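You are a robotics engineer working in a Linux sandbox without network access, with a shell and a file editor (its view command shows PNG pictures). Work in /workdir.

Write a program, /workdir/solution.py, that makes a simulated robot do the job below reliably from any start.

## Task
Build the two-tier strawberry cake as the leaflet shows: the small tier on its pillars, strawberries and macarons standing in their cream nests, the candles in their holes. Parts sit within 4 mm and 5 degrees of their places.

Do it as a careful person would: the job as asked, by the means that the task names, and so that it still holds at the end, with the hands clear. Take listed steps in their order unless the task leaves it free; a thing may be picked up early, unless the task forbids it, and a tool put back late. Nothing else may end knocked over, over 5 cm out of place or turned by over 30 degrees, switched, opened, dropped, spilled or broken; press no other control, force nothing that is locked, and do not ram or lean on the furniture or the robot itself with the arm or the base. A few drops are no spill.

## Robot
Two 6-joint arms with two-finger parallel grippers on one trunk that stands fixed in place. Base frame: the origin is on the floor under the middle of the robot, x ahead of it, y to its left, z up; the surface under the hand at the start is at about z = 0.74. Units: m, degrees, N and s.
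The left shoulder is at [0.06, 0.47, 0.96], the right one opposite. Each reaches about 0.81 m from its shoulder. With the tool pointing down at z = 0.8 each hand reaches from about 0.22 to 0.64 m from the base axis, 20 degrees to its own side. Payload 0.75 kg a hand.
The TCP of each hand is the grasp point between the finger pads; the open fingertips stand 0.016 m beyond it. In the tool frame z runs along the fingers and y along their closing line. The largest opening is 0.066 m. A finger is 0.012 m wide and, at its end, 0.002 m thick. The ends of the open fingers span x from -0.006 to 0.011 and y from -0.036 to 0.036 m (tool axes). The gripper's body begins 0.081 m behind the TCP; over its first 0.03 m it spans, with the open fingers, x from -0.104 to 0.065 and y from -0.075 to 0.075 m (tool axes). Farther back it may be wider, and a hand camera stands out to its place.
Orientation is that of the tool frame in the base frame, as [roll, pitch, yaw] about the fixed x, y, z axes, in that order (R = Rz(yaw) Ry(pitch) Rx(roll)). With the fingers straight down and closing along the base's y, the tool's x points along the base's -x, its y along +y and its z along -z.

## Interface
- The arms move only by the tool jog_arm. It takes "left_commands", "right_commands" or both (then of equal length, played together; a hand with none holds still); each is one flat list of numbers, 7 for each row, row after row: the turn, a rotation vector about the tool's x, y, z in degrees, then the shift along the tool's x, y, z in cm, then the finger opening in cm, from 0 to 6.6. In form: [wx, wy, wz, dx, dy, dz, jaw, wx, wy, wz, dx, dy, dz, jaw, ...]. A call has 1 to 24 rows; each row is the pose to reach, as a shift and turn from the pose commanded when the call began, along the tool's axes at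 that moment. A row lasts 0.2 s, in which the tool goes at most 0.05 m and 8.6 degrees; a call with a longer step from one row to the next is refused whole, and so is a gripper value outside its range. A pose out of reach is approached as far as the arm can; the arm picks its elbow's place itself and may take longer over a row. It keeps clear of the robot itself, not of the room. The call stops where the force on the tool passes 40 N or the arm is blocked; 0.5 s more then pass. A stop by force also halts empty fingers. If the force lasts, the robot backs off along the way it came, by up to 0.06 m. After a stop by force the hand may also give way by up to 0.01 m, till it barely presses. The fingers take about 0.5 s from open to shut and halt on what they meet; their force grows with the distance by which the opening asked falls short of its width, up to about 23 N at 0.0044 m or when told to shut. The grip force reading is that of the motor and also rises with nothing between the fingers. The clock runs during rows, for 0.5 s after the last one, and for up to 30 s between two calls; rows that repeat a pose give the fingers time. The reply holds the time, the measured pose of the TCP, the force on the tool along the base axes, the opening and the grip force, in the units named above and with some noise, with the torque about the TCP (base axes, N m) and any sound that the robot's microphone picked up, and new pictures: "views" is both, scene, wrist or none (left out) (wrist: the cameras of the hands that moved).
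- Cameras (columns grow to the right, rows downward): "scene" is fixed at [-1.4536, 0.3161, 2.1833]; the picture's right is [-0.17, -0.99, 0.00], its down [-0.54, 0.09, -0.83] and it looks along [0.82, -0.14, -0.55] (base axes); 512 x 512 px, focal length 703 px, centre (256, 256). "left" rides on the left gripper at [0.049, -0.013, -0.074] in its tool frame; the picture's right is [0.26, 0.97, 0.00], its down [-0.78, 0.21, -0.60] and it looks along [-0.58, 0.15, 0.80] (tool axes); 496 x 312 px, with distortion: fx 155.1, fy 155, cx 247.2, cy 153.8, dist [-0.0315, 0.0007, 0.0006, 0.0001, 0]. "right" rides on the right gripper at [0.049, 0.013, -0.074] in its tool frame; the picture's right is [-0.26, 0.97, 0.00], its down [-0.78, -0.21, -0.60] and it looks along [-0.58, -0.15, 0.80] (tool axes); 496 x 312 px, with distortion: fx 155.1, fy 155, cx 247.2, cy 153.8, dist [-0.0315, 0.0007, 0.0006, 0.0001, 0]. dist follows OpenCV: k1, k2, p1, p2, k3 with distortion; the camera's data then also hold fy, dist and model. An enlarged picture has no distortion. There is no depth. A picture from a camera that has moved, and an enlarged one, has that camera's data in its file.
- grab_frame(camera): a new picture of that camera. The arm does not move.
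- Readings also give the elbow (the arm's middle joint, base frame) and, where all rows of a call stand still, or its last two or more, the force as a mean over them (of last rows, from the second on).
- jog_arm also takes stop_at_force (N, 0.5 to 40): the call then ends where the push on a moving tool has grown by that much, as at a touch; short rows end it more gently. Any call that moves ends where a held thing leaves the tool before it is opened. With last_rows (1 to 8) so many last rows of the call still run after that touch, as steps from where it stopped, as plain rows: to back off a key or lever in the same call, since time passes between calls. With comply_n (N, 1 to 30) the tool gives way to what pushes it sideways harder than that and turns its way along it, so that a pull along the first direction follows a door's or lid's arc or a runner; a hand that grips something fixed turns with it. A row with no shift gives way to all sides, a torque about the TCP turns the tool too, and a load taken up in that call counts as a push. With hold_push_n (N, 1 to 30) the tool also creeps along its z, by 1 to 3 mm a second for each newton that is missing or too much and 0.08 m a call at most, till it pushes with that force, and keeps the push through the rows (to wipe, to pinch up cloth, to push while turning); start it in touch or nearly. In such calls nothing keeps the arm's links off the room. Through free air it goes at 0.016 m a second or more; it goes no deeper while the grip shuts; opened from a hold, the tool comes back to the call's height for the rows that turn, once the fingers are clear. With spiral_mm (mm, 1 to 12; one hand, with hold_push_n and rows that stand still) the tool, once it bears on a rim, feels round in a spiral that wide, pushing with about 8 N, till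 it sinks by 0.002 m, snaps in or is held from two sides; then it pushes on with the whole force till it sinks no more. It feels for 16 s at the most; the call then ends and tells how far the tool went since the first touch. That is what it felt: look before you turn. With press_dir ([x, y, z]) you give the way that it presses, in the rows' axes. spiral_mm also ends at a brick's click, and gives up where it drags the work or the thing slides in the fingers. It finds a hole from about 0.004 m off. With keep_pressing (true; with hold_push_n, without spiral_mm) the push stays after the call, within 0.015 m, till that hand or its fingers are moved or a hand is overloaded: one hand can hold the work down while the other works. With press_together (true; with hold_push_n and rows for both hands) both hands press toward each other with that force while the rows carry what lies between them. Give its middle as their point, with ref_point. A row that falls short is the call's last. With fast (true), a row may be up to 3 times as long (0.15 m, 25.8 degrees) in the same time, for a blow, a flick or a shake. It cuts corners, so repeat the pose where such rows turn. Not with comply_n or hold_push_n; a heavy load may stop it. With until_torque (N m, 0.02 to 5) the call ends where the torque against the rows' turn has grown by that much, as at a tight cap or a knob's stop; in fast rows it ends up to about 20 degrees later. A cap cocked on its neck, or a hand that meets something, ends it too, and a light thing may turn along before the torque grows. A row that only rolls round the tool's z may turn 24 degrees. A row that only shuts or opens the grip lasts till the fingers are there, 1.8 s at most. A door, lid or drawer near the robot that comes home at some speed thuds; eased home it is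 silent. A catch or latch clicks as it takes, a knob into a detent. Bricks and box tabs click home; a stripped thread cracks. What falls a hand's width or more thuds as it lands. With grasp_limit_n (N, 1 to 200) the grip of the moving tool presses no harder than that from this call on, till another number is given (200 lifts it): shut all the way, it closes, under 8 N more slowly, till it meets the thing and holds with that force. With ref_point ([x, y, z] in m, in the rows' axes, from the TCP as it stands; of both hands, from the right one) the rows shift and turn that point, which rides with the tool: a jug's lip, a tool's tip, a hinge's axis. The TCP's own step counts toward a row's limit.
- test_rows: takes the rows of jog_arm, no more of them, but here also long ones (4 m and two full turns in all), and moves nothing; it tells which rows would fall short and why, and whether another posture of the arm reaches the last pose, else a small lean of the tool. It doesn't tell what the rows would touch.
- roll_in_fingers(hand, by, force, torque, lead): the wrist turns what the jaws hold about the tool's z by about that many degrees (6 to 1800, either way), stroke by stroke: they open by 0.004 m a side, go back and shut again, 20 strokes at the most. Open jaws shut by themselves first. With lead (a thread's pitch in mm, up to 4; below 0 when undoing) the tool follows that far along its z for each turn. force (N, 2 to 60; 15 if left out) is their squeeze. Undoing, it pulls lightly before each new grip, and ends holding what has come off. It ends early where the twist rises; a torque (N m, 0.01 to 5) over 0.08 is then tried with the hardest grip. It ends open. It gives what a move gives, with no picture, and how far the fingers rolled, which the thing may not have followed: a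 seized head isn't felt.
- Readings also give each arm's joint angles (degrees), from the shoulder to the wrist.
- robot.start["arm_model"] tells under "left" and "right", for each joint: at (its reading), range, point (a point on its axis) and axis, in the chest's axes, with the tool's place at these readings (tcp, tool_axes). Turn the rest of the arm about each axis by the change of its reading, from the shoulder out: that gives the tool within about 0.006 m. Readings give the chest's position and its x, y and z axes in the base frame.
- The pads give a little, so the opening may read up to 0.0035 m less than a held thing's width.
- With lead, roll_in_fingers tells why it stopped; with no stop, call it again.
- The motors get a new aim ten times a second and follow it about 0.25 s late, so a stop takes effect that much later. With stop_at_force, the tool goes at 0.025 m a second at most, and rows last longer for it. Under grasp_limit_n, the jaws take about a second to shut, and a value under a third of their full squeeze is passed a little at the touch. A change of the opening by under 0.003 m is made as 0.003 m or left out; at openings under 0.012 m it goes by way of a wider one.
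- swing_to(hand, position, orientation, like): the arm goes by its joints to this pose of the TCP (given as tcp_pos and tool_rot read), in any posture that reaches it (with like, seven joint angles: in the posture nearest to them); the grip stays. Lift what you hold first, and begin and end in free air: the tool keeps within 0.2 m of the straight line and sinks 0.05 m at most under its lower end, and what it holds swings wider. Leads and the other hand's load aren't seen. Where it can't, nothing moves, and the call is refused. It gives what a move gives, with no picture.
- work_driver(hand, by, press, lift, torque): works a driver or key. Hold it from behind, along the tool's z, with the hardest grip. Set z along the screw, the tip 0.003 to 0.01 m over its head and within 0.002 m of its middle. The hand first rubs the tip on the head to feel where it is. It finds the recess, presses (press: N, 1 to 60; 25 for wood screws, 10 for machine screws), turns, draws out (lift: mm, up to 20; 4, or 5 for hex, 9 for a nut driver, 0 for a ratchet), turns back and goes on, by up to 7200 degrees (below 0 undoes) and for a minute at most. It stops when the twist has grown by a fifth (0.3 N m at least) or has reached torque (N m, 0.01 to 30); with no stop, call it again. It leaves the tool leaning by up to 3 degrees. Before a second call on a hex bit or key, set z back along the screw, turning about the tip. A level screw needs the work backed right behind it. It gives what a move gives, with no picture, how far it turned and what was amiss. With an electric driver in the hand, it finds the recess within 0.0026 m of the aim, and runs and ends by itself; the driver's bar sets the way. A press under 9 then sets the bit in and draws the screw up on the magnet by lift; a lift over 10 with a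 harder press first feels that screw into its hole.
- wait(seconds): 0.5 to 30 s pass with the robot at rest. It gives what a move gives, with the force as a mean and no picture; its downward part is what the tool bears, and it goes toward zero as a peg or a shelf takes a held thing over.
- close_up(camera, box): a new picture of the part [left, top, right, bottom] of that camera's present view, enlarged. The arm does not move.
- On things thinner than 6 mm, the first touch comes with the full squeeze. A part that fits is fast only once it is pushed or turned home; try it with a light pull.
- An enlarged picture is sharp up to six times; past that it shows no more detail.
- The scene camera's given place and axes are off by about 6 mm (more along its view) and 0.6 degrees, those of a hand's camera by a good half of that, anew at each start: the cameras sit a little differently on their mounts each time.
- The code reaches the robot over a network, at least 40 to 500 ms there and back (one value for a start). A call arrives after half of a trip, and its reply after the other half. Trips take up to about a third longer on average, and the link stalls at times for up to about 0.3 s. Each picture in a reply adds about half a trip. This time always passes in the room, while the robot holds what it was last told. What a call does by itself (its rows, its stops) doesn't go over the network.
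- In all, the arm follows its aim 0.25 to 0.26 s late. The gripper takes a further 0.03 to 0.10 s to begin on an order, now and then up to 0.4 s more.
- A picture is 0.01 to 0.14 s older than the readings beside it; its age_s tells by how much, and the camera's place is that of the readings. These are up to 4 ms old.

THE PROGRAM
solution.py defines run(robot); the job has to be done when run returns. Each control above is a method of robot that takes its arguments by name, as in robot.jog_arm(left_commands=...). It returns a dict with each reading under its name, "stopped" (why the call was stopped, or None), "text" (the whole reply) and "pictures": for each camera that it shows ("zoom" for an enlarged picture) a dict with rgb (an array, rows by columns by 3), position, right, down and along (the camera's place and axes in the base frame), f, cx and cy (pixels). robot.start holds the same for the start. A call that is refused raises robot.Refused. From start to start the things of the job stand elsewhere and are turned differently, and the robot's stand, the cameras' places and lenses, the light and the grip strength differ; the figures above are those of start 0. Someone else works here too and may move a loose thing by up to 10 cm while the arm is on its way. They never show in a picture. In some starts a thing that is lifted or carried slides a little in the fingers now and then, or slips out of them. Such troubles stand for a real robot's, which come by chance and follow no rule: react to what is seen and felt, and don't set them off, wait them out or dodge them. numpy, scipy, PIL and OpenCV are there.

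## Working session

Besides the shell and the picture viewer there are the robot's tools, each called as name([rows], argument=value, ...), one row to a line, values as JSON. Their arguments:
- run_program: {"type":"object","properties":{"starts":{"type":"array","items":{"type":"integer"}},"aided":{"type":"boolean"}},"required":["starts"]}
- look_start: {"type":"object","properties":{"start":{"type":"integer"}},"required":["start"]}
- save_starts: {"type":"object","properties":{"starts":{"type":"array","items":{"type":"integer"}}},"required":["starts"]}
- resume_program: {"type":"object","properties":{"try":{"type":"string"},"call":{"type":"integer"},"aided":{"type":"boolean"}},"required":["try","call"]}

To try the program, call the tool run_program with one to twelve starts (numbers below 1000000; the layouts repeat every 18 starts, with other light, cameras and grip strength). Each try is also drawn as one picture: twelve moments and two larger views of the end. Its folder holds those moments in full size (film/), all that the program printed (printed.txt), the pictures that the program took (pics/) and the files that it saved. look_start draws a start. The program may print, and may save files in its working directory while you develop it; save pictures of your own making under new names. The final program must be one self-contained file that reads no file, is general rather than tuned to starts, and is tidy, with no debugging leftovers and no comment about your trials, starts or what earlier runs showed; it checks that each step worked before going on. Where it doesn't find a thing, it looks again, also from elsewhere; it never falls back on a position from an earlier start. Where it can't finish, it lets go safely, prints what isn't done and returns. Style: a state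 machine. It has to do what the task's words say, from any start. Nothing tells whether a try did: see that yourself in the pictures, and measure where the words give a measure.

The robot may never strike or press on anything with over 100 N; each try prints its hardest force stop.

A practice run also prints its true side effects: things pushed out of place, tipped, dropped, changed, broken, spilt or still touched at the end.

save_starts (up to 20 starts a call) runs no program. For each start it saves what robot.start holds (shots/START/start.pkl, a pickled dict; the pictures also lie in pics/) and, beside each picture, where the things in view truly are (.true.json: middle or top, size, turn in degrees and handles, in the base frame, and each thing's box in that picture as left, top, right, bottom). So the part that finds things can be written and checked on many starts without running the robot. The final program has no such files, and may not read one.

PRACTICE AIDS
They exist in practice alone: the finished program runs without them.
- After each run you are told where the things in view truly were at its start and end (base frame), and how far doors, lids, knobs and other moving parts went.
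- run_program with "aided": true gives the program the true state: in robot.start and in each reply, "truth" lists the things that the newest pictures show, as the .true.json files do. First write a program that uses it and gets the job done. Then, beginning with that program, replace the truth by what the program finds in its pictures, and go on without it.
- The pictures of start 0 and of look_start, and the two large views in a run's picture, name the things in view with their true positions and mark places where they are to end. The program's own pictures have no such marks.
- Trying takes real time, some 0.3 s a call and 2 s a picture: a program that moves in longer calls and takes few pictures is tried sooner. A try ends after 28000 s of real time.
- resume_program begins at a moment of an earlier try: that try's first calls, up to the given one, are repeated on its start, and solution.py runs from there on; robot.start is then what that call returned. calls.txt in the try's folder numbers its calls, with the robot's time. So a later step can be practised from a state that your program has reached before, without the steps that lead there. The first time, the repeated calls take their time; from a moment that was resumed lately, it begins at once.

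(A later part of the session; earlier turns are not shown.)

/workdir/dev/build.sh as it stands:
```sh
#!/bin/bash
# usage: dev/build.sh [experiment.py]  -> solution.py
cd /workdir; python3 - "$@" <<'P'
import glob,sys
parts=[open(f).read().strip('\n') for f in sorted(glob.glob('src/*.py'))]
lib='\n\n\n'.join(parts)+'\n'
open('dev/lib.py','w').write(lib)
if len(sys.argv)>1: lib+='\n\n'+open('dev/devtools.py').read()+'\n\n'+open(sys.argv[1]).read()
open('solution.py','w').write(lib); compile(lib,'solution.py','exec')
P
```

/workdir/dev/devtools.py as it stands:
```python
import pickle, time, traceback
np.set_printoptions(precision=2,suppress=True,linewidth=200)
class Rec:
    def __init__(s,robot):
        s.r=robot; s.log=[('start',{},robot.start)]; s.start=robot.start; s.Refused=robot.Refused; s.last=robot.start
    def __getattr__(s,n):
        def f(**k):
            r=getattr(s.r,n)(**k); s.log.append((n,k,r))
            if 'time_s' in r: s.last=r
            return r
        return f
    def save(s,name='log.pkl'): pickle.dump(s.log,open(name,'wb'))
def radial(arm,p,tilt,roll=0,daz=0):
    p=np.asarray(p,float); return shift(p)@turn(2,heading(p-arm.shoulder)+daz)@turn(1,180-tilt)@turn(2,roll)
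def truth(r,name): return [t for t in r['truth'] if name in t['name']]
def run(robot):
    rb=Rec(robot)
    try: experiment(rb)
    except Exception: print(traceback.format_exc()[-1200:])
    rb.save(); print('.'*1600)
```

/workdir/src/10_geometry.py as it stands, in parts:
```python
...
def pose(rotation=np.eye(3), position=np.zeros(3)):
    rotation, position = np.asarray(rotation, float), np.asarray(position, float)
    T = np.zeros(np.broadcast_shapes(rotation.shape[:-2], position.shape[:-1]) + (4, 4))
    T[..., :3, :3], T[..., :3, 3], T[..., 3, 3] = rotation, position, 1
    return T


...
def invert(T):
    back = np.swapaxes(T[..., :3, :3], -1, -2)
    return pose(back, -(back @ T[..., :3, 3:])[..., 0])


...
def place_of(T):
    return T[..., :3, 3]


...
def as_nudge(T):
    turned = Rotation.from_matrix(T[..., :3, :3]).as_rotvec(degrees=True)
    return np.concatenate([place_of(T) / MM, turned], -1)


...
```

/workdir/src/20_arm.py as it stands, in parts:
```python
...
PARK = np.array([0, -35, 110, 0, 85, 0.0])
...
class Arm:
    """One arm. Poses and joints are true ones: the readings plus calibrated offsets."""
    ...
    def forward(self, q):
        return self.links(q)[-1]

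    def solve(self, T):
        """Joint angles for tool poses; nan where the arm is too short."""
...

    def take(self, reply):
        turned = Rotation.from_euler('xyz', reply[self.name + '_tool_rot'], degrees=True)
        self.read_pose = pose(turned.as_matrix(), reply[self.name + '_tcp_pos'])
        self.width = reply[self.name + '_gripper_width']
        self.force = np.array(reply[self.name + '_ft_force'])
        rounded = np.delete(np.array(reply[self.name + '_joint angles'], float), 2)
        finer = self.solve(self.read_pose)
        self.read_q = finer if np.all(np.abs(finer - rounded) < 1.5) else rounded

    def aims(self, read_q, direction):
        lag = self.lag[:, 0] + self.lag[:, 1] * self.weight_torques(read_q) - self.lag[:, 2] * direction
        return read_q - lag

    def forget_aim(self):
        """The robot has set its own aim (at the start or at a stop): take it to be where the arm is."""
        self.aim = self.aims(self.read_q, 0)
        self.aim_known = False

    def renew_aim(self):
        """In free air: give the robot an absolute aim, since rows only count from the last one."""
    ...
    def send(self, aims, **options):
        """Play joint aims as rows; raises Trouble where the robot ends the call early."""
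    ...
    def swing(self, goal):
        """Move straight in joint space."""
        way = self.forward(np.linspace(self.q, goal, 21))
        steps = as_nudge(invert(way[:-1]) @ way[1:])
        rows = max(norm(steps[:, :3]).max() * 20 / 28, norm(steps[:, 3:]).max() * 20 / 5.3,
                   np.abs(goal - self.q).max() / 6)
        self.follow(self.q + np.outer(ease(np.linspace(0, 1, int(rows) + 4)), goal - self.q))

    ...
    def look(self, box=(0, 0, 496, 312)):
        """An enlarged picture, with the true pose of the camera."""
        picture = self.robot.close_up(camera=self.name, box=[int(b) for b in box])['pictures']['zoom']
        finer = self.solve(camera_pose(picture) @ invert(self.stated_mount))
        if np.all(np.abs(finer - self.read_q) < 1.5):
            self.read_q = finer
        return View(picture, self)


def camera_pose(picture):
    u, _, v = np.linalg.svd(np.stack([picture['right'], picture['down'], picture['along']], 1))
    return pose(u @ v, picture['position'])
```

View /workdir/runs/011_start2/film.png

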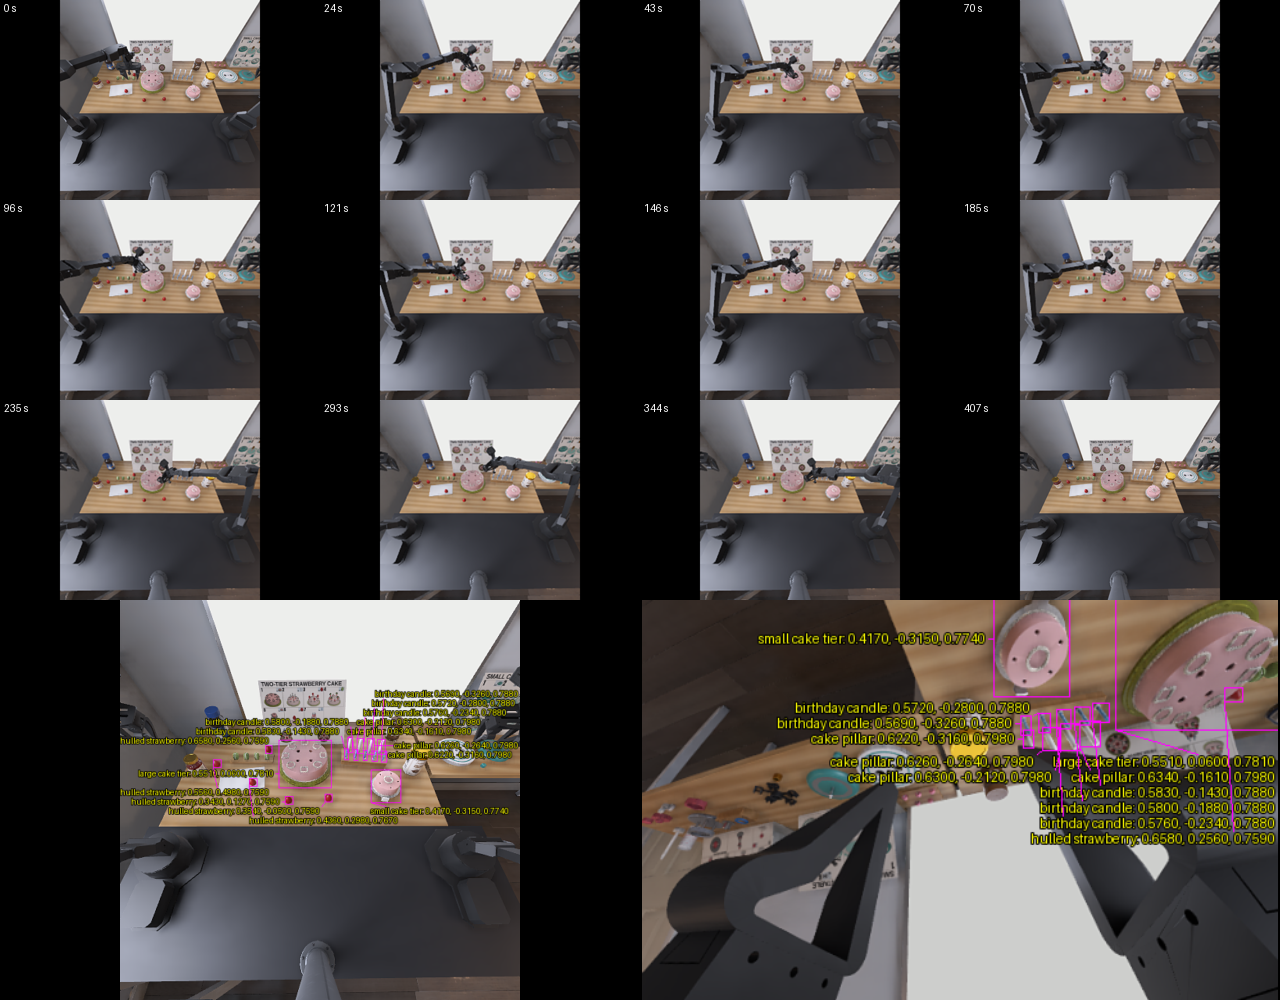

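```bash
cd /workdir; python3 - <<'P'
import re
s=open('dev/devtools.py').read()
s=s.replace("    rb.save(); print('.'*1600)","    rb.save(); LOG.close()")
s=s.replace("except Exception: print(traceback.format_exc()[-1200:])","except Exception: dbg(traceback.format_exc()); print(traceback.format_exc()[-300:])")
s=s.replace("class Rec:","LOG=open('dbg.txt','w')\ndef dbg(*a): print(*a,file=LOG,flush=True)\nclass Rec:")
open('dev/devtools.py','w').write(s)
P
cat > dev/p.sh <<'E'
#!/bin/bash
d=$(ls -d /workdir/runs/*_start$1 /workdir/runs/*_start$1_* 2>/dev/null | sort | tail -1); [ -z "$1" ] && d=$(ls -d /workdir/runs/* | tail -1); echo $d; cat $d/dbg.txt | sed 's/  */ /g'
E
cat > dev/e2.py <<'E'
def experiment(rb):
    L=Arm(rb,'left'); R=Arm(rb,'right'); rng=np.random.default_rng(0)
    for A in (L,R): A.renew_aim(); A.swing(PARK)
    data=[]
    for A in (L,R):
        T=radial(A,[.5,A.side*.05,0.97],40,0,0); A.swing(A.solve(T)); base=A.aim.copy(); seq=[]
        def go(aims):
            A.send(aims); seq.append((np.array(aims),rb.last['time_s'],A.read_q.copy()))
        F=np.array([.35,.7,.6,.25,.3,.3])
        for k in range(50):
            kind=k%5
            tgt=base+rng.uniform(-1,1,6)*F*2.2
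            if kind==0: go([tgt]); go([tgt]); go([tgt]*5); go([tgt]*20)
            if kind==1: go(list(np.linspace(A.aim,tgt,9)[1:])); go([tgt])
            if kind==2: go([tgt]*2+[base]); go([base])
            if kind==3: go([tgt+F*(-1)**i*1.5*(1-i/16) for i in range(17)]); go([tgt]*10)
            if kind==4: go([tgt+F*(-1)**(i//2)*1.3*(1-i/24) for i in range(23)]+[tgt]); go([tgt]*10)
        data.append(seq); A.swing(PARK)
    pickle.dump(data,open('id.pkl','wb'))
E
dev/build.sh dev/e2.py
```

```text
(no output)
```

run_program(starts=[2], aided=true)

```text
start 2: the program ran to its end; ended at 632 s after 252 calls; force stops 0; side effects: none; picture: runs/012_start2/film.png
truly, at the start (base frame, m): large cake tier middle [0.551, 0.06, 0.781], turned -89.0 degrees; small cake tier middle [0.417, -0.315, 0.774], turned 168.0 degrees; cake pillar middle [0.634, -0.161, 0.798], turned -94.0 degrees; cake pillar middle [0.63, -0.212, 0.798], turned -94.0 degrees; cake pillar middle [0.626, -0.264, 0.798], turned -94.0 degrees; cake pillar middle [0.622, -0.316, 0.798], turned -94.0 degrees; birthday candle middle [0.583, -0.143, 0.788], turned -94.0 degrees; birthday candle middle [0.58, -0.188, 0.788], turned -94.0 degrees; birthday candle middle [0.576, -0.234, 0.788], turned -94.0 degrees; birthday candle middle [0.572, -0.28, 0.788], turned -94.0 degrees; birthday candle middle [0.569, -0.326, 0.788], turned -94.0 degrees; hulled strawberry middle [0.658, 0.256, 0.759], turned 38.0 degrees; hulled strawberry middle [0.343, 0.127, 0.759], turned 118.0 degrees; hulled strawberry middle [0.354, -0.05, 0.759], turned 96.0 degrees; hulled strawberry middle [0.556, 0.498, 0.759], turned -2.0 degrees; hulled strawberry middle [0.436, 0.298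, 0.767], turned 118.0 degrees
truly, at the end (base frame, m): large cake tier middle [0.551, 0.06, 0.781], turned -89.0 degrees; small cake tier middle [0.417, -0.315, 0.774], turned 168.0 degrees; cake pillar middle [0.634, -0.161, 0.798], turned -94.0 degrees; cake pillar middle [0.63, -0.212, 0.798], turned -94.0 degrees; cake pillar middle [0.626, -0.264, 0.798], turned -94.0 degrees; cake pillar middle [0.622, -0.316, 0.798], turned -94.0 degrees; birthday candle middle [0.583, -0.143, 0.788], turned -94.0 degrees; birthday candle middle [0.58, -0.188, 0.788], turned -94.0 degrees; birthday candle middle [0.576, -0.234, 0.788], turned -94.0 degrees; birthday candle middle [0.572, -0.28, 0.788], turned -94.0 degrees; birthday candle middle [0.569, -0.326, 0.788], turned -94.0 degrees; hulled strawberry middle [0.658, 0.256, 0.759], turned 38.0 degrees; hulled strawberry middle [0.343, 0.127, 0.759], turned 118.0 degrees; hulled strawberry middle [0.354, -0.05, 0.759], turned 96.0 degrees; hulled strawberry middle [0.556, 0.498, 0.759], turned -2.0 degrees; hulled strawberry middle [0.436, 0.298, 0.767], turned 118.0 degrees
```

```bash
cd /workdir; cat > dev/id.py <<'E'
import pickle,numpy as np,sys
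from scipy.optimize import least_squares
np.set_printoptions(precision=2,suppress=True,linewidth=200)
D=pickle.load(open('runs/012_start2/id.pkl','rb'))
for seq in D[:1]:
    b=seq[0][0][0]*0+np.mean([s[0][-1] for s in seq],0)
    for i,(a,t,q) in enumerate(seq[:38]): print(len(a),'%.2f'%(t-seq[i-1][1]),a[-1]-b,q-b)
for seq in D:
    k=[i for i,s in enumerate(seq) if len(s[0])==17]; e=np.array([seq[i][2]-seq[i][0][-1] for i in k]); print('dither1',e.mean(0),e.std(0))
    k=[i for i,s in enumerate(seq) if len(s[0])==24]; e=np.array([seq[i][2]-seq[i][0][-1] for i in k]); print('dither2',e.mean(0),e.std(0))
E
python3 dev/id.py
```

```text
1 -293.70 [ 0.16 -0.84 -1.08 -0.58  0.34  0.54] [ 0.04  1.04 -0.04 -0.58  0.73  0.62]
1 1.00 [ 0.16 -0.84 -1.08 -0.58  0.34  0.54] [ 0.07  1.03 -0.12 -0.61  0.82  0.66]
5 1.70 [ 0.16 -0.84 -1.08 -0.58  0.34  0.54] [ 0.04  1.03 -0.24 -0.41  0.83  0.48]
20 4.80 [ 0.16 -0.84 -1.08 -0.58  0.34  0.54] [ 0.05  0.94 -0.32 -0.42  0.82  0.5 ]
8 2.40 [ 0.11  0.58  0.24  0.43  0.34 -0.66] [ 0.13  0.92  0.64  0.29  0.27 -0.56]
1 1.00 [ 0.11  0.58  0.24  0.43  0.34 -0.66] [ 0.13  1.03  0.68  0.29  0.33 -0.56]
3 1.30 [-0.05 -0.13  0.13 -0.05 -0.07 -0.  ] [ 0.1   0.58  0.91 -0.02 -0.26 -0.32]
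1 1.00 [-0.05 -0.13  0.13 -0.05 -0.07 -0.  ] [ 0.13  0.59  0.93 -0.17 -0.29 -0.1 ]
17 4.20 [-0.36 -0.37 -1.12 -0.46  0.15  0.19] [-0.36  0.73 -0.58 -0.58  0.68  0.61]
10 2.70 [-0.36 -0.37 -1.12 -0.46  0.15  0.19] [-0.35  0.72 -0.57 -0.59  0.58  0.63]
24 5.60 [ 0.13 -0.49  1.44  0.48  0.17  0.19] [0.04 0.75 2.2  0.34 0.28 0.33]
10 2.80 [ 0.13 -0.49  1.44  0.48  0.17  0.19] [0.06 0.72 2.23 0.32 0.18 0.36]
1 1.00 [ 0.24 -0.47 -0.84  0.19 -0.04 -0.25] [ 0.1   0.75  0.19 -0.07  0.28  0.32]
1 1.00 [ 0.24 -0.47 -0.84  0.19 -0.04 -0.25] [0.09 0.75 0.16 0.05 0.11 0.13]
5 1.80 [ 0.24 -0.47 -0.84  0.19 -0.04 -0.25] [0.11 0.76 0.07 0.03 0.2  0.16]
20 4.80 [ 0.24 -0.47 -0.84  0.19 -0.04 -0.25] [ 0.12  0.73 -0.    0.01  0.19  0.19]
8 2.40 [-0.07  1.07  1.27 -0.21  0.02 -0.24] [ 0.15  1.37  1.79 -0.03 -0.13 -0.2 ]
1 0.90 [-0.07  1.07  1.27 -0.21  0.02 -0.24] [ 0.15  1.37  1.84 -0.02 -0.18 -0.21]
3 1.40 [-0.05 -0.13  0.13 -0.05 -0.07 -0.  ] [0.12 1.14 1.18 0.03 0.11 0.18]
1 1.00 [-0.05 -0.13  0.13 -0.05 -0.07 -0.  ] [0.11 1.16 1.05 0.04 0.22 0.17]
17 4.10 [-0.69  0.89  0.89 -0.34  0.42 -0.59] [-0.51  1.93  1.58 -0.68  0.81 -0.36]
10 2.80 [-0.69  0.89  0.89 -0.34  0.42 -0.59] [-0.54  1.92  1.58 -0.65  0.72 -0.4 ]
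24 5.60 [-0.3  -1.21 -0.    0.28 -0.43 -0.6 ] [-0.16  0.03  0.56  0.58 -0.16 -0.85]
10 2.80 [-0.3  -1.21 -0.    0.28 -0.43 -0.6 ] [-0.18  0.03  0.5   0.61 -0.1  -0.9 ]
1 1.00 [-0.2  -1.06 -0.95  0.04 -0.34  0.22] [-0.16  0.05  0.11  0.18 -0.14 -0.38]
1 0.90 [-0.2  -1.06 -0.95  0.04 -0.34  0.22] [-0.18  0.03  0.14  0.2  -0.24 -0.41]
5 1.80 [-0.2  -1.06 -0.95  0.04 -0.34  0.22] [-0.2   0.05  0.01  0.23 -0.13 -0.45]
20 4.80 [-0.2  -1.06 -0.95  0.04 -0.34  0.22] [-0.2  -0.01  0.    0.22 -0.26 -0.44]
8 2.40 [-0.51  1.23 -0.23 -0.48  0.1   0.56] [-0.22  1.68  0.41 -0.34 -0.26  0.38]
1 0.90 [-0.51  1.23 -0.23 -0.48  0.1   0.56] [-0.25  1.78  0.28 -0.31 -0.03  0.33]
3 1.40 [-0.05 -0.13  0.13 -0.05 -0.07 -0.  ] [-0.26  1.79  0.66  0.   -0.02  0.22]
1 1.00 [-0.05 -0.13  0.13 -0.05 -0.07 -0.  ] [-0.25  1.73  0.71 -0.   -0.02  0.23]
17 4.10 [ 0.64 -0.25  0.81 -0.05 -0.03  0.37] [ 0.48  1.41  1.65 -0.14 -0.13  0.44]
10 2.80 [ 0.64 -0.25  0.81 -0.05 -0.03  0.37] [ 0.48  1.34  1.72 -0.03 -0.23  0.28]
24 5.60 [-0.18  0.59  0.68  0.43 -0.58  0.3 ] [-0.2   1.63  1.28  0.2  -0.19  0.42]
10 2.80 [-0.18  0.59  0.68  0.43 -0.58  0.3 ] [-0.19  1.64  1.25  0.19 -0.17  0.43]
1 0.90 [ 0.61  1.31 -1.15  0.35  0.56  0.6 ] [0.32 1.69 0.11 0.04 0.32 0.63]
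1 1.00 [ 0.61  1.31 -1.15  0.35  0.56  0.6 ] [ 0.39  1.78 -0.09 -0.09  0.53  0.71]
dither1 [-0.03  1.23  0.75 -0.07  0.15  0.13] [0.12 0.27 0.23 0.32 0.21 0.29]
dither2 [ 0.02  1.28  0.58 -0.07  0.27  0.09] [0.1  0.11 0.11 0.31 0.17 0.24]
dither1 [ 0.01  0.96  0.7  -0.07  0.08  0.07] [0.1  0.13 0.13 0.2  0.22 0.29]
dither2 [ 0.02  1.22  0.62 -0.03  0.32  0.09] [0.07 0.09 0.12 0.16 0.25 0.21]
```

```bash
cd /workdir; cat > dev/id.py <<'E'
import pickle,numpy as np,sys
np.set_printoptions(precision=4,suppress=True,linewidth=200)
log=pickle.load(open('runs/012_start2/log.pkl','rb'))
k=[r for n,a,r in log if n=='jog_arm']
i0=[i for i,(n,a,r) in enumerate(log) if n=='jog_arm' and len(a.get('left_commands',[]))==7][0]
for n,a,r in log[i0:i0+30]: print(len(a['left_commands'])//7,r['left_joint angles'],r['left_tcp_pos'],r['left_tool_rot'],'|',r['right_joint angles'],r['right_tcp_pos'],r['right_tool_rot'])
print(r['text'])
E
python3 dev/id.py
```

```text
1 [43.7, 27.2, 0.0, 76.7, -0.3, 35.5, 0.4] [0.5026, 0.0482, 0.9766] [180.0, 40.7, 136.6] | [0.3, -35.1, 0.0, 109.6, 0.0, 85.2, 0.4] [0.2945, -0.4688, 1.1323] [179.8, 20.3, 179.9]
1 [43.7, 27.1, 0.0, 76.6, -0.2, 35.5, 0.4] [0.5025, 0.048, 0.9771] [180.0, 40.7, 136.6] | [0.3, -35.1, 0.0, 109.6, 0.0, 85.2, 0.4] [0.2946, -0.4688, 1.1323] [179.8, 20.3, 179.8]
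5 [43.7, 27.1, 0.0, 76.6, -0.2, 35.5, 0.4] [0.5027, 0.0476, 0.9779] [-179.9, 40.8, 136.6] | [0.3, -35.1, 0.0, 109.6, 0.0, 85.2, 0.4] [0.2946, -0.4688, 1.1323] [179.8, 20.3, 179.8]
20 [43.7, 27.0, 0.0, 76.5, -0.2, 35.5, 0.4] [0.5029, 0.0473, 0.9796] [-179.9, 41.0, 136.6] | [0.3, -35.1, 0.0, 109.6, 0.0, 85.2, 0.4] [0.2947, -0.469, 1.1323] [179.8, 20.3, 179.8]
8 [43.7, 27.1, 0.0, 77.3, 0.7, 35.1, -0.9] [0.4997, 0.0473, 0.9739] [-179.9, 40.6, 135.9] | [0.2, -35.1, 0.0, 109.6, 0.0, 85.2, 0.4] [0.2947, -0.469, 1.1323] [179.8, 20.3, 179.8]
1 [43.7, 27.1, 0.0, 77.3, 0.7, 35.2, -0.9] [0.4995, 0.0475, 0.9724] [-179.9, 40.4, 135.9] | [0.2, -35.1, 0.0, 109.6, 0.0, 85.2, 0.3] [0.2947, -0.469, 1.1323] [179.8, 20.3, 179.8]
3 [43.7, 26.6, 0.0, 77.7, 0.3, 34.5, -0.5] [0.5005, 0.0478, 0.9768] [179.9, 41.2, 135.9] | [0.2, -35.1, 0.0, 109.6, 0.0, 85.2, 0.3] [0.2949, -0.4689, 1.1323] [179.8, 20.3, 179.8]
1 [43.7, 26.7, 0.0, 77.7, 0.3, 34.5, -0.5] [0.5005, 0.0478, 0.9766] [179.9, 41.2, 136.0] | [0.2, -35.1, 0.0, 109.6, 0.0, 85.2, 0.3] [0.2949, -0.4689, 1.1323] [179.8, 20.3, 179.8]
17 [43.3, 26.8, 0.0, 76.2, -0.4, 35.4, 0.5] [0.5071, 0.0499, 0.984] [180.0, 41.6, 137.0] | [0.2, -35.1, 0.0, 109.6, 0.0, 85.2, 0.3] [0.2949, -0.4689, 1.1322] [179.8, 20.3, 179.8]
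10 [43.3, 26.8, 0.0, 76.1, -0.4, 35.4, 0.5] [0.5072, 0.0497, 0.9843] [-180.0, 41.7, 137.0] | [0.2, -35.0, 0.0, 109.6, 0.0, 85.2, 0.3] [0.295, -0.469, 1.1322] [179.8, 20.3, 179.8]
24 [43.7, 26.9, 0.0, 78.9, 0.6, 35.0, 0.2] [0.4957, 0.0523, 0.9644] [-179.1, 39.2, 137.2] | [0.2, -35.0, 0.0, 109.6, 0.0, 85.2, 0.3] [0.295, -0.4691, 1.1322] [179.8, 20.3, 179.8]
10 [43.7, 26.9, 0.0, 78.9, 0.5, 35.0, 0.2] [0.4957, 0.0521, 0.9647] [-179.1, 39.3, 137.2] | [0.2, -35.0, 0.0, 109.6, 0.1, 85.2, 0.3] [0.295, -0.4691, 1.1322] [179.8, 20.3, 179.8]
1 [43.7, 26.9, 0.0, 76.9, 0.2, 35.1, 0.1] [0.5016, 0.0469, 0.979] [-179.6, 41.2, 136.7] | [0.1, -35.0, 0.0, 109.6, 0.1, 85.2, 0.3] [0.295, -0.4691, 1.1322] [179.8, 20.3, 179.8]
1 [43.7, 26.9, 0.0, 76.8, 0.2, 35.0, 0.0] [0.5019, 0.0464, 0.9796] [-179.6, 41.4, 136.6] | [0.1, -35.0, 0.0, 109.6, 0.1, 85.2, 0.3] [0.2951, -0.4691, 1.1322] [179.8, 20.3, 179.8]
5 [43.7, 26.9, 0.0, 76.8, 0.2, 35.0, 0.0] [0.5019, 0.0462, 0.98] [-179.6, 41.4, 136.6] | [0.1, -35.0, 0.0, 109.6, 0.1, 85.2, 0.3] [0.2951, -0.4691, 1.1322] [179.8, 20.3, 179.8]
20 [43.8, 26.8, 0.0, 76.7, 0.2, 34.9, 0.0] [0.502, 0.0459, 0.9808] [-179.6, 41.5, 136.6] | [0.1, -35.0, 0.0, 109.6, 0.1, 85.2, 0.3] [0.2951, -0.4692, 1.1322] [179.8, 20.3, 179.8]
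8 [43.8, 27.5, 0.0, 78.5, 0.3, 34.7, -0.5] [0.4974, 0.05, 0.9617] [-180.0, 39.4, 136.0] | [0.1, -35.0, 0.0, 109.6, 0.1, 85.2, 0.3] [0.2951, -0.4692, 1.1322] [179.8, 20.3, 179.8]
1 [43.8, 27.5, 0.0, 78.5, 0.3, 34.7, -0.5] [0.4974, 0.0501, 0.9614] [-180.0, 39.4, 136.0] | [0.1, -35.0, 0.0, 109.6, 0.1, 85.2, 0.3] [0.2951, -0.4692, 1.1322] [179.8, 20.3, 179.8]
3 [43.8, 27.2, 0.0, 77.9, 0.3, 34.9, 0.0] [0.4989, 0.0489, 0.968] [-179.6, 40.0, 136.6] | [0.1, -35.0, 0.0, 109.6, 0.1, 85.2, 0.3] [0.2951, -0.4692, 1.1322] [179.8, 20.3, 179.8]
1 [43.8, 27.2, 0.0, 77.8, 0.3, 34.9, 0.0] [0.4991, 0.0488, 0.9685] [-179.6, 40.0, 136.6] | [0.1, -35.0, 0.0, 109.6, 0.1, 85.2, 0.3] [0.2951, -0.4692, 1.1322] [179.8, 20.3, 179.8]
17 [43.1, 28.0, 0.0, 78.3, -0.3, 35.6, -0.7] [0.5019, 0.0572, 0.9552] [179.1, 38.1, 135.8] | [0.1, -35.0, 0.0, 109.6, 0.1, 85.1, 0.3] [0.2952, -0.4693, 1.1321] [179.8, 20.3, 179.8]
10 [43.1, 28.0, 0.0, 78.2, -0.3, 35.6, -0.7] [0.5022, 0.0572, 0.9555] [179.1, 38.2, 135.8] | [0.1, -35.0, 0.0, 109.6, 0.1, 85.1, 0.3] [0.2952, -0.4693, 1.1321] [179.8, 20.3, 179.8]
24 [43.5, 26.2, 0.0, 77.2, 0.9, 34.7, -1.1] [0.5022, 0.0483, 0.985] [-179.8, 42.0, 136.1] | [0.1, -35.0, 0.0, 109.6, 0.1, 85.1, 0.2] [0.2952, -0.4693, 1.1321] [179.8, 20.3, 179.8]
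10 [43.4, 26.1, 0.0, 77.2, 0.9, 34.7, -1.1] [0.5024, 0.0484, 0.9853] [-179.8, 42.0, 136.1] | [0.1, -35.0, 0.0, 109.6, 0.1, 85.1, 0.2] [0.2952, -0.4693, 1.1321] [179.8, 20.3, 179.8]
1 [43.4, 26.2, 0.0, 76.9, 0.6, 34.6, -0.7] [0.504, 0.0478, 0.988] [-179.9, 42.4, 136.3] | [0.1, -35.0, 0.0, 109.6, 0.1, 85.1, 0.2] [0.2952, -0.4693, 1.1321] [179.8, 20.3, 179.8]
1 [43.4, 26.2, 0.0, 76.8, 0.5, 34.6, -0.7] [0.5042, 0.0478, 0.9883] [-179.9, 42.5, 136.3] | [0.1, -35.0, 0.0, 109.6, 0.1, 85.1, 0.2] [0.2952, -0.4693, 1.1321] [179.8, 20.3, 179.8]
5 [43.4, 26.1, 0.0, 76.8, 0.5, 34.6, -0.7] [0.5045, 0.0478, 0.9888] [-179.9, 42.5, 136.3] | [0.1, -35.0, 0.0, 109.6, 0.1, 85.1, 0.2] [0.2952, -0.4693, 1.1321] [179.8, 20.3, 179.8]
20 [43.4, 26.1, 0.0, 76.7, 0.5, 34.6, -0.7] [0.5047, 0.0475, 0.9898] [-179.9, 42.7, 136.3] | [0.1, -35.0, 0.0, 109.6, 0.1, 85.1, 0.2] [0.2952, -0.4694, 1.1321] [179.8, 20.3, 179.8]
8 [43.4, 27.8, 0.0, 77.1, -0.2, 34.6, 0.3] [0.5049, 0.0492, 0.9687] [-179.9, 40.6, 136.8] | [0.1, -35.0, 0.0, 109.6, 0.1, 85.1, 0.2] [0.2952, -0.4694, 1.1321] [179.8, 20.3, 179.8]
1 [43.4, 27.8, 0.0, 77.1, -0.2, 34.7, 0.3] [0.505, 0.0494, 0.9681] [-179.9, 40.4, 136.8] | [0.1, -35.0, 0.0, 109.6, 0.1, 85.1, 0.2] [0.2952, -0.4694, 1.1321] [179.8, 20.3, 179.8]
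time_s: 90.4
left_tcp_pos: [0.505, 0.0494, 0.9681]
left_tool_rot: [-179.9, 40.4, 136.8]
left_ft_force: [-1.6, 1.4, 2.0]
left_mean force: [-1.41, 1.59, 1.41]
left_torque: [-0.08, -0.05, -0.08]
left_gripper_width: 0.066
left_grip_force: 0.0
left_joint angles: [43.4, 27.8, 0.0, 77.1, -0.2, 34.7, 0.3]
left_elbow: [0.2001, 0.338, 1.1971]
right_tcp_pos: [0.2952, -0.4694, 1.1321]
right_tool_rot: [179.8, 20.3, 179.8]
right_ft_force: [-0.9, -0.5, 0.8]
right_mean force: [0.17, 0.38, 0.01]
right_torque: [-0.01, -0.01, -0.05]
right_gripper_width: 0.066
right_grip_force: 0.0
right_joint angles: [0.1, -35.0, 0.0, 109.6, 0.1, 85.1, 0.2]
right_elbow: [-0.0632, -0.47, 1.2399]
left joints allow a turn about the tool's z of: [170.0, -170.0]
chest position: [-0.0, -0.0, 0.96]
chest axes: [[1.0, 0.0, 0.0], [0.0, 1.0, 0.0], [0.0, 0.0, 1.0]]
head pan, tilt: [-0.4, 57.3]
```

```bash
cd /workdir; python3 - <<'P'
s=open('src/20_arm.py').read()
old=s[s.index("    def take(self, reply):"):s.index("    def aims(self")]
new='''    def take(self, reply):
        """Keep a reply's readings. The joint angles come rounded; the tool's place refines them."""
        turned = Rotation.from_euler('xyz', reply[self.name + '_tool_rot'], degrees=True)
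        self.read_pose = pose(turned.as_matrix(), reply[self.name + '_tcp_pos'])
        self.width = reply[self.name + '_gripper_width']
        self.force = np.array(reply[self.name + '_ft_force'])
        self.read_q = np.delete(np.array(reply[self.name + '_joint angles'], float), 2)
        self.refine(self.read_pose, turn_weight=1)

    def refine(self, tool, turn_weight):
        weights = np.repeat([1.0, turn_weight], 3)
        here = invert(self.forward(self.read_q))
        slopes = as_nudge(here @ self.forward(self.read_q + 0.01 * np.eye(6))).T / 0.01 * weights[:, None]
        miss = as_nudge(here @ tool) * weights
        self.read_q = self.read_q + np.linalg.solve(slopes.T @ slopes + np.eye(6), slopes.T @ miss)

'''
s=s.replace(old,new)
old=s[s.index("        finer = self.solve(camera_pose"):s.index("        return View(picture")]
s=s.replace(old,"        self.refine(camera_pose(picture) @ invert(self.stated_mount), turn_weight=10)\n")
open('src/20_arm.py','w').write(s)
P
dev/build.sh; cat > dev/id.py <<'E'
import pickle,numpy as np,sys
sys.path.insert(0,'dev'); from lib import *
np.set_printoptions(precision=3,suppress=True,linewidth=200)
log=pickle.load(open('runs/012_start2/log.pkl','rb')); D=pickle.load(open('runs/012_start2/id.pkl','rb'))
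class RB: start=log[0][2]
byt={r['time_s']:r for n,a,r in log if 'time_s' in r}
for h,seq in zip(('left','right'),D):
    A=Arm(RB,h); Q=[];d=[]
    for a,t,q in seq: A.take(byt[t]); Q.append(A.read_q); d.append(A.read_q-np.delete(byt[t][h+'_joint angles'],2))
    Q=np.array(Q); print('vs rounded',np.mean(d,0),np.std(d,0))
    for n in (17,24):
        k=[i for i,s in enumerate(seq) if len(s[0])==n]; e=np.array([Q[i]-seq[i][0][-1] for i in k]); print('dither',n,e.mean(0),e.std(0))
    # aim stream at 20 ms
    dt=0.02; U=[]; idx=[]; prev=seq[0][0][0]
    for i,(a,t,q) in enumerate(seq):
        if i:
            n=len(a); gap=t-seq[i-1][1]-0.2*n-0.5; U+=[prev]*int(round(gap*.5/dt))
            for x in a:
                U+=[(prev+x)/2]*5+[x]*5; prev=x
            U+=[prev]*25; idx.append(len(U)-1); U+=[prev]*int(round(gap*.5/dt))
    U=np.array(U); Y_=Q[1:]
    def sim(P):
        b,F,Tc,Td,tl,Fa=P.transpose(1,0,2); q=np.tile(Q[0],(len(P),1)); u=np.tile(U[0],(len(P),1)); out=np.zeros((len(U),)+q.shape)
        for k in range(len(U)):
            u=u+(U[k]-u)*(1-np.exp(-dt/tl)); e=u+b-q; c=np.clip(e,-F,F); q=q+(e-c)*(1-np.exp(-dt/Td))+c*dt/Tc; out[k]=q
        return out[idx]
    P=np.array([[0,1.2,.65,0,.25,.05],[.35,.7,.6,.25,.3,.3],[20]*6,[.1]*6,[.1]*6,[0]*6],float)
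    for it in range(12):
        S=np.array([P]+[P+np.eye(6)[i][:,None]*np.maximum(np.abs(P)*.02,.002) for i in range(5)]); o=sim(S); r=Y_-o[:,0]
        for j in range(6):
            J=np.stack([(o[:,i+1,j]-o[:,0,j]) for i in range(5)],1); x=np.linalg.solve(J.T@J+2e-5*np.eye(5),J.T@r[:,j]); P[:5,j]+=np.clip(x,-15,15)*np.maximum(np.abs(P[:5,j])*.02,.002)
        P[2:5]=np.maximum(P[2:5],.01)
    print(P[:5]); print('rms',r.std(0))
E
python3 dev/id.py
```

```text
vs rounded [-0.003  0.002 -0.004  0.011 -0.017  0.012] [0.031 0.033 0.032 0.018 0.02  0.017]
dither 17 [-0.031  1.23   0.734 -0.057  0.166  0.101] [0.114 0.271 0.208 0.266 0.202 0.25 ]
dither 24 [ 0.021  1.285  0.56  -0.056  0.299  0.075] [0.098 0.112 0.105 0.321 0.167 0.266]
[[ 0.02   1.191  0.65  -0.074  0.231  0.028]
 [ 0.358  0.707  0.273  0.03   0.026  0.128]
 [36.387 28.531 26.118  5.192 24.047 54.049]
 [ 0.017  0.031  0.313  0.431  0.167  0.046]
 [ 0.092  0.126  0.01   0.015  0.069  0.109]]
rms [0.097 0.127 0.2   0.265 0.212 0.266]
vs rounded [-0.005  0.004 -0.006  0.014 -0.017  0.017] [0.029 0.032 0.029 0.016 0.022 0.018]
dither 17 [ 0.003  0.973  0.657 -0.056  0.139  0.042] [0.094 0.13  0.132 0.198 0.217 0.278]
dither 24 [ 0.017  1.224  0.611 -0.012  0.334  0.058] [0.058 0.096 0.104 0.154 0.245 0.199]
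[[  0.019   1.192   0.644  -0.058   0.252   0.06 ]
 [  0.308   0.755   0.378   0.051   0.087   0.325]
 [ 17.134 101.883  15.658  36.9    61.644 142.64 ]
 [  0.041   0.078   0.13    0.01    0.14    0.212]
 [  0.063   0.085   0.058   0.475   0.232   0.01 ]]
rms [0.078 0.091 0.166 0.2   0.284 0.211]
```

```bash
cd /workdir; cat > dev/id2.py <<'E'
import pickle,numpy as np,sys
sys.path.insert(0,'dev'); from lib import *
np.set_printoptions(precision=2,suppress=True,linewidth=200,formatter={'float':lambda x:'%5.2f'%x})
log=pickle.load(open('runs/012_start2/log.pkl','rb')); D=pickle.load(open('runs/012_start2/id.pkl','rb'))
class RB: start=log[0][2]
byt={r['time_s']:r for n,a,r in log if 'time_s' in r}
for h,seq in list(zip(('left','right'),D))[:1]:
    A=Arm(RB,h); b=np.mean([s[0][-1] for s in seq],0); sag=np.array([0,1.2,.65,0,.25,0])
    for i,(a,t,q) in enumerate(seq[:72]):
        A.take(byt[t]); 
        if len(a) in(8,24,17,3) or i%12==0: print('%2d'%len(a),a[-1]-b,A.read_q-sag-a[-1],as_nudge(invert(A.forward(a[-1]+sag))@A.tool))
E
python3 dev/id2.py
```

```text
 1 [ 0.16 -0.84 -1.08 -0.58  0.34  0.54] [-0.12  0.69  0.38  0.03  0.16  0.03] [ 8.22  1.26  6.75 -0.07  1.23 -0.14]
 8 [ 0.11  0.58  0.24  0.43  0.34 -0.66] [-0.01 -0.83 -0.31  0.01 -0.24 -0.07] [-8.73  0.13 -7.89 -0.01 -1.38  0.06]
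 3 [-0.05 -0.13  0.13 -0.05 -0.07 -0.00] [ 0.14 -0.50  0.15  0.07 -0.45 -0.36] [-3.78 -1.67 -3.69  0.13 -0.80  0.40]
17 [-0.36 -0.37 -1.12 -0.46  0.15  0.19] [ 0.01 -0.11 -0.09 -0.18  0.25  0.47] [-0.57  0.28 -1.16 -0.10  0.05 -0.32]
24 [ 0.13 -0.49  1.44  0.48  0.17  0.19] [-0.09  0.04  0.10 -0.15 -0.14  0.15] [ 0.55  1.23  0.62 -0.14  0.00 -0.10]
 1 [ 0.24 -0.47 -0.84  0.19 -0.04 -0.25] [-0.15  0.04  0.34 -0.24  0.13  0.52] [ 3.37  2.04  1.30 -0.23  0.51 -0.44]
 8 [-0.07  1.07  1.27 -0.21  0.02 -0.24] [ 0.21 -0.89 -0.17  0.25 -0.34 -0.08] [-8.37 -2.70 -7.91  0.27 -1.40  0.04]
 3 [-0.05 -0.13  0.13 -0.05 -0.07 -0.00] [ 0.17  0.08  0.38  0.09 -0.04  0.16] [ 3.38 -1.97  1.78  0.16  0.42 -0.11]
17 [-0.69  0.89  0.89 -0.34  0.42 -0.59] [ 0.16 -0.16  0.02 -0.22  0.16  0.07] [-0.28 -1.21 -1.21 -0.03  0.03  0.23]
24 [-0.30 -1.21 -0.00  0.28 -0.43 -0.60] [ 0.14  0.06 -0.16  0.36  0.13 -0.34] [-0.36 -2.18  0.06  0.30  0.03  0.14]
 1 [-0.20 -1.06 -0.95  0.04 -0.34  0.22] [ 0.01 -0.09  0.43  0.29 -0.06 -0.76] [ 2.50 -0.62  0.52  0.17  0.27  0.53]
 8 [-0.51  1.23 -0.23 -0.48  0.10  0.56] [ 0.31 -0.73 -0.07  0.05 -0.52 -0.10] [-7.21 -3.44 -6.31  0.23 -1.32  0.30]
 3 [-0.05 -0.13  0.13 -0.05 -0.07 -0.00] [-0.19  0.73 -0.14 -0.02 -0.15  0.33] [ 3.28  2.08  5.53 -0.14  0.43 -0.45]
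17 [ 0.64 -0.25  0.81 -0.05 -0.03  0.37] [-0.18  0.46  0.20 -0.01 -0.36 -0.01] [ 3.37  1.95  4.33 -0.12  0.30 -0.11]
24 [-0.18  0.59  0.68  0.43 -0.58  0.30] [-0.02 -0.15 -0.07 -0.21  0.17  0.13] [-1.00  0.58 -1.47 -0.13 -0.05  0.04]
 1 [ 0.61  1.31 -1.15  0.35  0.56  0.60] [-0.27 -0.79  0.53 -0.38 -0.36  0.07] [-2.54  3.59 -4.99 -0.39 -0.63  0.03]
 8 [-0.59  1.32  1.16  0.31 -0.10 -0.36] [ 0.28 -0.64 -0.29  0.45 -0.48 -0.18] [-8.19 -3.84 -6.24  0.42 -1.42  0.03]
 3 [-0.05 -0.13  0.13 -0.05 -0.07 -0.00] [ 0.07  0.68  0.01  0.11  0.01 -0.02] [ 4.74 -1.00  5.62  0.11  0.70 -0.02]
17 [-0.76  0.58  0.43 -0.57  0.22 -0.64] [-0.02 -0.11 -0.02  0.15 -0.20  0.02] [-1.53 -0.09 -0.93  0.07 -0.32 -0.15]
24 [ 0.35 -0.09  1.26 -0.53  0.38 -0.58] [ 0.02  0.01 -0.06 -0.11 -0.08  0.15] [-0.70  0.03 -0.10 -0.05 -0.13 -0.05]
 1 [-0.29 -0.35  1.36  0.02 -0.39 -0.35] [ 0.34  0.19 -0.09 -0.06  0.23 -0.05] [ 1.38 -3.51  1.27  0.19  0.33  0.37]
 8 [ 0.55 -0.98 -0.86 -0.28  0.04  0.07] [-0.52  0.72  0.19  0.30  0.16 -0.32] [ 7.05  4.90  6.46 -0.17  1.08 -0.31]
 3 [-0.05 -0.13  0.13 -0.05 -0.07 -0.00] [ 0.16 -0.17 -0.59  0.09  0.08 -0.05] [-5.43 -1.85 -3.20  0.15 -0.68  0.10]
17 [ 0.66 -0.53  0.27  0.05  0.39 -0.47] [-0.18  0.03 -0.00  0.10  0.19 -0.17] [ 0.87  1.66  0.27 -0.05  0.22 -0.05]
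24 [-0.20  1.13 -1.08  0.31 -0.19  0.43] [ 0.03  0.21  0.01 -0.28 -0.23  0.13] [ 0.76  0.28  1.76 -0.14 -0.00  0.12]
 1 [-0.81 -0.55 -0.99  0.12 -0.37  0.26] [ 0.66  0.65 -0.01 -0.46  0.05  0.39] [ 4.66 -6.10  5.27  0.17  0.69  0.48]
 8 [ 0.63 -1.28  1.09 -0.53 -0.23 -0.10] [-0.37  0.76 -0.26  0.17 -0.15  0.07] [ 2.61  3.52  5.48 -0.14  0.35 -0.49]
 3 [-0.05 -0.13  0.13 -0.05 -0.07 -0.00] [ 0.29  0.72 -0.03 -0.03  0.45  0.23] [ 6.24 -2.96  5.78  0.16  1.14  0.01]
17 [ 0.54 -0.10 -0.28  0.50 -0.32 -0.42] [-0.10  0.22  0.01 -0.05 -0.19  0.09] [ 0.99  1.20  1.87 -0.10  0.05 -0.13]
24 [ 0.53  0.83  0.57  0.46  0.49  0.32] [ 0.04  0.08 -0.23 -0.11  0.01  0.04] [-1.16 -0.24 -0.00 -0.04 -0.13  0.09]
```

```bash
cd /workdir; cat > dev/e2.py <<'E'
def experiment(rb):
    L=Arm(rb,'left'); R=Arm(rb,'right'); rng=np.random.default_rng(0)
    for A in (L,R): A.renew_aim(); A.swing(PARK)
    A=L
    T=radial(A,[.5,A.side*.05,0.97],40,0,0); A.swing(A.solve(T))
    for j in range(6):
        d=np.eye(6)[j]; A.send([A.aim+d*k*.3 for k in range(1,8)]+[A.aim+d*2.1]); q0=A.read_q.copy(); out=[]
        for k in range(24): A.send([A.aim+d*.05]); out.append(A.read_q-q0)
        out=np.array(out); dbg(j,np.round(out[:,j]*100).astype(int),'others',np.ptp(out,axis=0))
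        out=[]
        for k in range(24): A.send([A.aim-d*.1]); out.append(A.read_q-q0)
        out=np.array(out); dbg(' back',np.round(out[:,j]*100).astype(int),'others',np.ptp(out,axis=0))
        A.send([A.aim+d*.3])
E
dev/build.sh dev/e2.py
```

```text
(no output)
```

run_program(starts=[2], aided=true)

```text
start 2: the program ran to its end; ended at 321 s after 306 calls; force stops 0; side effects: none; picture: runs/013_start2/film.png
truly, at the start (base frame, m): large cake tier middle [0.551, 0.06, 0.781], turned -89.0 degrees; small cake tier middle [0.417, -0.315, 0.774], turned 168.0 degrees; cake pillar middle [0.634, -0.161, 0.798], turned -94.0 degrees; cake pillar middle [0.63, -0.212, 0.798], turned -94.0 degrees; cake pillar middle [0.626, -0.264, 0.798], turned -94.0 degrees; cake pillar middle [0.622, -0.316, 0.798], turned -94.0 degrees; birthday candle middle [0.583, -0.143, 0.788], turned -94.0 degrees; birthday candle middle [0.58, -0.188, 0.788], turned -94.0 degrees; birthday candle middle [0.576, -0.234, 0.788], turned -94.0 degrees; birthday candle middle [0.572, -0.28, 0.788], turned -94.0 degrees; birthday candle middle [0.569, -0.326, 0.788], turned -94.0 degrees; hulled strawberry middle [0.658, 0.256, 0.759], turned 38.0 degrees; hulled strawberry middle [0.343, 0.127, 0.759], turned 118.0 degrees; hulled strawberry middle [0.354, -0.05, 0.759], turned 96.0 degrees; hulled strawberry middle [0.556, 0.498, 0.759], turned -2.0 degrees; hulled strawberry middle [0.436, 0.298, 0.767], turned 118.0 degrees
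truly, at the end (base frame, m): large cake tier middle [0.551, 0.06, 0.781], turned -89.0 degrees; small cake tier middle [0.417, -0.315, 0.774], turned 168.0 degrees; cake pillar middle [0.634, -0.161, 0.798], turned -94.0 degrees; cake pillar middle [0.63, -0.212, 0.798], turned -94.0 degrees; cake pillar middle [0.626, -0.264, 0.798], turned -94.0 degrees; cake pillar middle [0.622, -0.316, 0.798], turned -94.0 degrees; birthday candle middle [0.583, -0.143, 0.788], turned -94.0 degrees; birthday candle middle [0.58, -0.188, 0.788], turned -94.0 degrees; birthday candle middle [0.576, -0.234, 0.788], turned -94.0 degrees; birthday candle middle [0.572, -0.28, 0.788], turned -94.0 degrees; birthday candle middle [0.569, -0.326, 0.788], turned -94.0 degrees; hulled strawberry middle [0.658, 0.256, 0.759], turned 38.0 degrees; hulled strawberry middle [0.343, 0.127, 0.759], turned 118.0 degrees; hulled strawberry middle [0.354, -0.05, 0.759], turned 96.0 degrees; hulled strawberry middle [0.556, 0.498, 0.759], turned -2.0 degrees; hulled strawberry middle [0.436, 0.298, 0.767], turned 118.0 degrees
```

```bash
cd /workdir; dev/p.sh
```

```text
/workdir/runs/013_start2
0 [ 1 6 7 11 18 20 27 36 40 41 45 45 47 48 68 68 69 70 85 85 91 93 95 96] others [0.95 0.14 0.13 0.6 0.35 0.37]
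 back [ 96 97 99 98 99 98 98 94 77 68 62 55 45 32 24 10 -9 -24 -25 -49 -57 -61 -60 -68] others [1.67 0.08 0.23 0.93 0.6 0.96]
1 [ 6 9 23 30 55 56 57 62 63 64 75 82 98 108 110 110 141 143 143 149 155 156 162 165] others [0.05 1.59 0.58 0.62 0.73 0.39]
 back [176 181 183 184 182 181 183 183 182 181 180 180 177 174 173 145 140 139 138 135 90 85 80 78] others [0.09 1.05 0.48 0.41 0.87 0.14]
2 [ 1 20 22 61 62 66 83 85 86 85 83 84 84 84 102 103 105 112 112 113 117 117 142 156] others [0.05 0.37 1.55 0.45 0.6 0.13]
 back [152 151 135 129 126 127 122 70 71 70 70 51 49 47 19 16 5 3 -17 -20 -31 -64 -72 -71] others [0.04 0.11 2.25 0.88 0.72 0.81]
3 [ 0 31 41 41 41 41 40 40 37 38 37 38 77 77 77 76 107 107 107 108 107 108 108 117] others [0.04 0.1 0.2 1.17 0.63 0.02]
 back [ 117 117 117 117 65 65 65 65 10 10 10 10 10 15 16 -33 -33 -33 -33 -73 -73 -73 -83 -125] others [0.04 0.06 0.39 2.42 0.87 0.43]
4 [ 3 0 28 31 32 27 45 41 61 61 61 61 61 96 96 90 90 90 90 129 129 129 129 129] others [0.04 0.07 0.25 0.1 1.3 0.05]
 back [129 129 139 149 129 107 102 78 78 40 40 41 -9 -9 -8 -2 -12 -13 -81 -86 -87 -87 -78 -87] others [0.04 0.08 0.25 0.59 2.36 0.22]
5 [ 3 3 3 3 3 0 0 0 0 0 0 0 0 0 0 0 52 52 52 52 52 52 52 52] others [0.03 0.06 0.14 0.47 0.19 0.53]
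 back [ 52 52 52 52 57 57 61 -9 12 12 12 -42 -50 -59 -59 -59 -99 -99 -99 -99 -99 -139 -139 -139] others [0.04 0.09 0.19 0.6 0.24 2. ]
```

```bash
cd /workdir; cat > dev/e2.py <<'E'
def experiment(rb):
    L=Arm(rb,'left'); R=Arm(rb,'right'); rng=np.random.default_rng(0)
    for A in (L,R): A.renew_aim(); A.swing(PARK)
    A=L
    T=radial(A,[.5,A.side*.05,0.97],40,0,0); A.swing(A.solve(T))
    def sw(aim):
        T=A.forward(aim); angles = Rotation.from_matrix(T[:3, :3]).as_euler('xyz', degrees=True)
        A.take(rb.swing_to(hand=A.name, position=place_of(T).tolist(),orientation=angles.tolist(), like=np.insert(aim, 2, 0).tolist())); A.aim=aim
    for j in range(6):
        d=np.eye(6)[j]; sw(A.aim+d*2.1); q0=A.read_q.copy(); out=[]; t=rb.last['time_s']
        for k in range(12): sw(A.aim+d*.05); out.append(A.read_q-q0)
        out=np.array(out); dbg(j,np.round(out[:,j]*100).astype(int),'others',np.ptp(out,axis=0),(rb.last['time_s']-t)/12)
        out=[]
        for k in range(20): sw(A.aim-d*.1); out.append(A.read_q-q0)
        out=np.array(out); dbg(' back',np.round(out[:,j]*100).astype(int),'others',np.ptp(out,axis=0))
        sw(A.aim+d*.3)
    dbg(rb.last['text'])
E
dev/build.sh dev/e2.py
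```

```text
(no output)
```

run_program(starts=[2], aided=true)

```text
start 2: the program ran to its end; ended at 218 s after 210 calls; force stops 0; side effects: none; picture: runs/014_start2/film.png
truly, at the start (base frame, m): large cake tier middle [0.551, 0.06, 0.781], turned -89.0 degrees; small cake tier middle [0.417, -0.315, 0.774], turned 168.0 degrees; cake pillar middle [0.634, -0.161, 0.798], turned -94.0 degrees; cake pillar middle [0.63, -0.212, 0.798], turned -94.0 degrees; cake pillar middle [0.626, -0.264, 0.798], turned -94.0 degrees; cake pillar middle [0.622, -0.316, 0.798], turned -94.0 degrees; birthday candle middle [0.583, -0.143, 0.788], turned -94.0 degrees; birthday candle middle [0.58, -0.188, 0.788], turned -94.0 degrees; birthday candle middle [0.576, -0.234, 0.788], turned -94.0 degrees; birthday candle middle [0.572, -0.28, 0.788], turned -94.0 degrees; birthday candle middle [0.569, -0.326, 0.788], turned -94.0 degrees; hulled strawberry middle [0.658, 0.256, 0.759], turned 38.0 degrees; hulled strawberry middle [0.343, 0.127, 0.759], turned 118.0 degrees; hulled strawberry middle [0.354, -0.05, 0.759], turned 96.0 degrees; hulled strawberry middle [0.556, 0.498, 0.759], turned -2.0 degrees; hulled strawberry middle [0.436, 0.298, 0.767], turned 118.0 degrees
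truly, at the end (base frame, m): large cake tier middle [0.551, 0.06, 0.781], turned -89.0 degrees; small cake tier middle [0.417, -0.315, 0.774], turned 168.0 degrees; cake pillar middle [0.634, -0.161, 0.798], turned -94.0 degrees; cake pillar middle [0.63, -0.212, 0.798], turned -94.0 degrees; cake pillar middle [0.626, -0.264, 0.798], turned -94.0 degrees; cake pillar middle [0.622, -0.316, 0.798], turned -94.0 degrees; birthday candle middle [0.583, -0.143, 0.788], turned -94.0 degrees; birthday candle middle [0.58, -0.188, 0.788], turned -94.0 degrees; birthday candle middle [0.576, -0.234, 0.788], turned -94.0 degrees; birthday candle middle [0.572, -0.28, 0.788], turned -94.0 degrees; birthday candle middle [0.569, -0.326, 0.788], turned -94.0 degrees; hulled strawberry middle [0.658, 0.256, 0.759], turned 38.0 degrees; hulled strawberry middle [0.343, 0.127, 0.759], turned 118.0 degrees; hulled strawberry middle [0.354, -0.05, 0.759], turned 96.0 degrees; hulled strawberry middle [0.556, 0.498, 0.759], turned -2.0 degrees; hulled strawberry middle [0.436, 0.298, 0.767], turned 118.0 degrees
```

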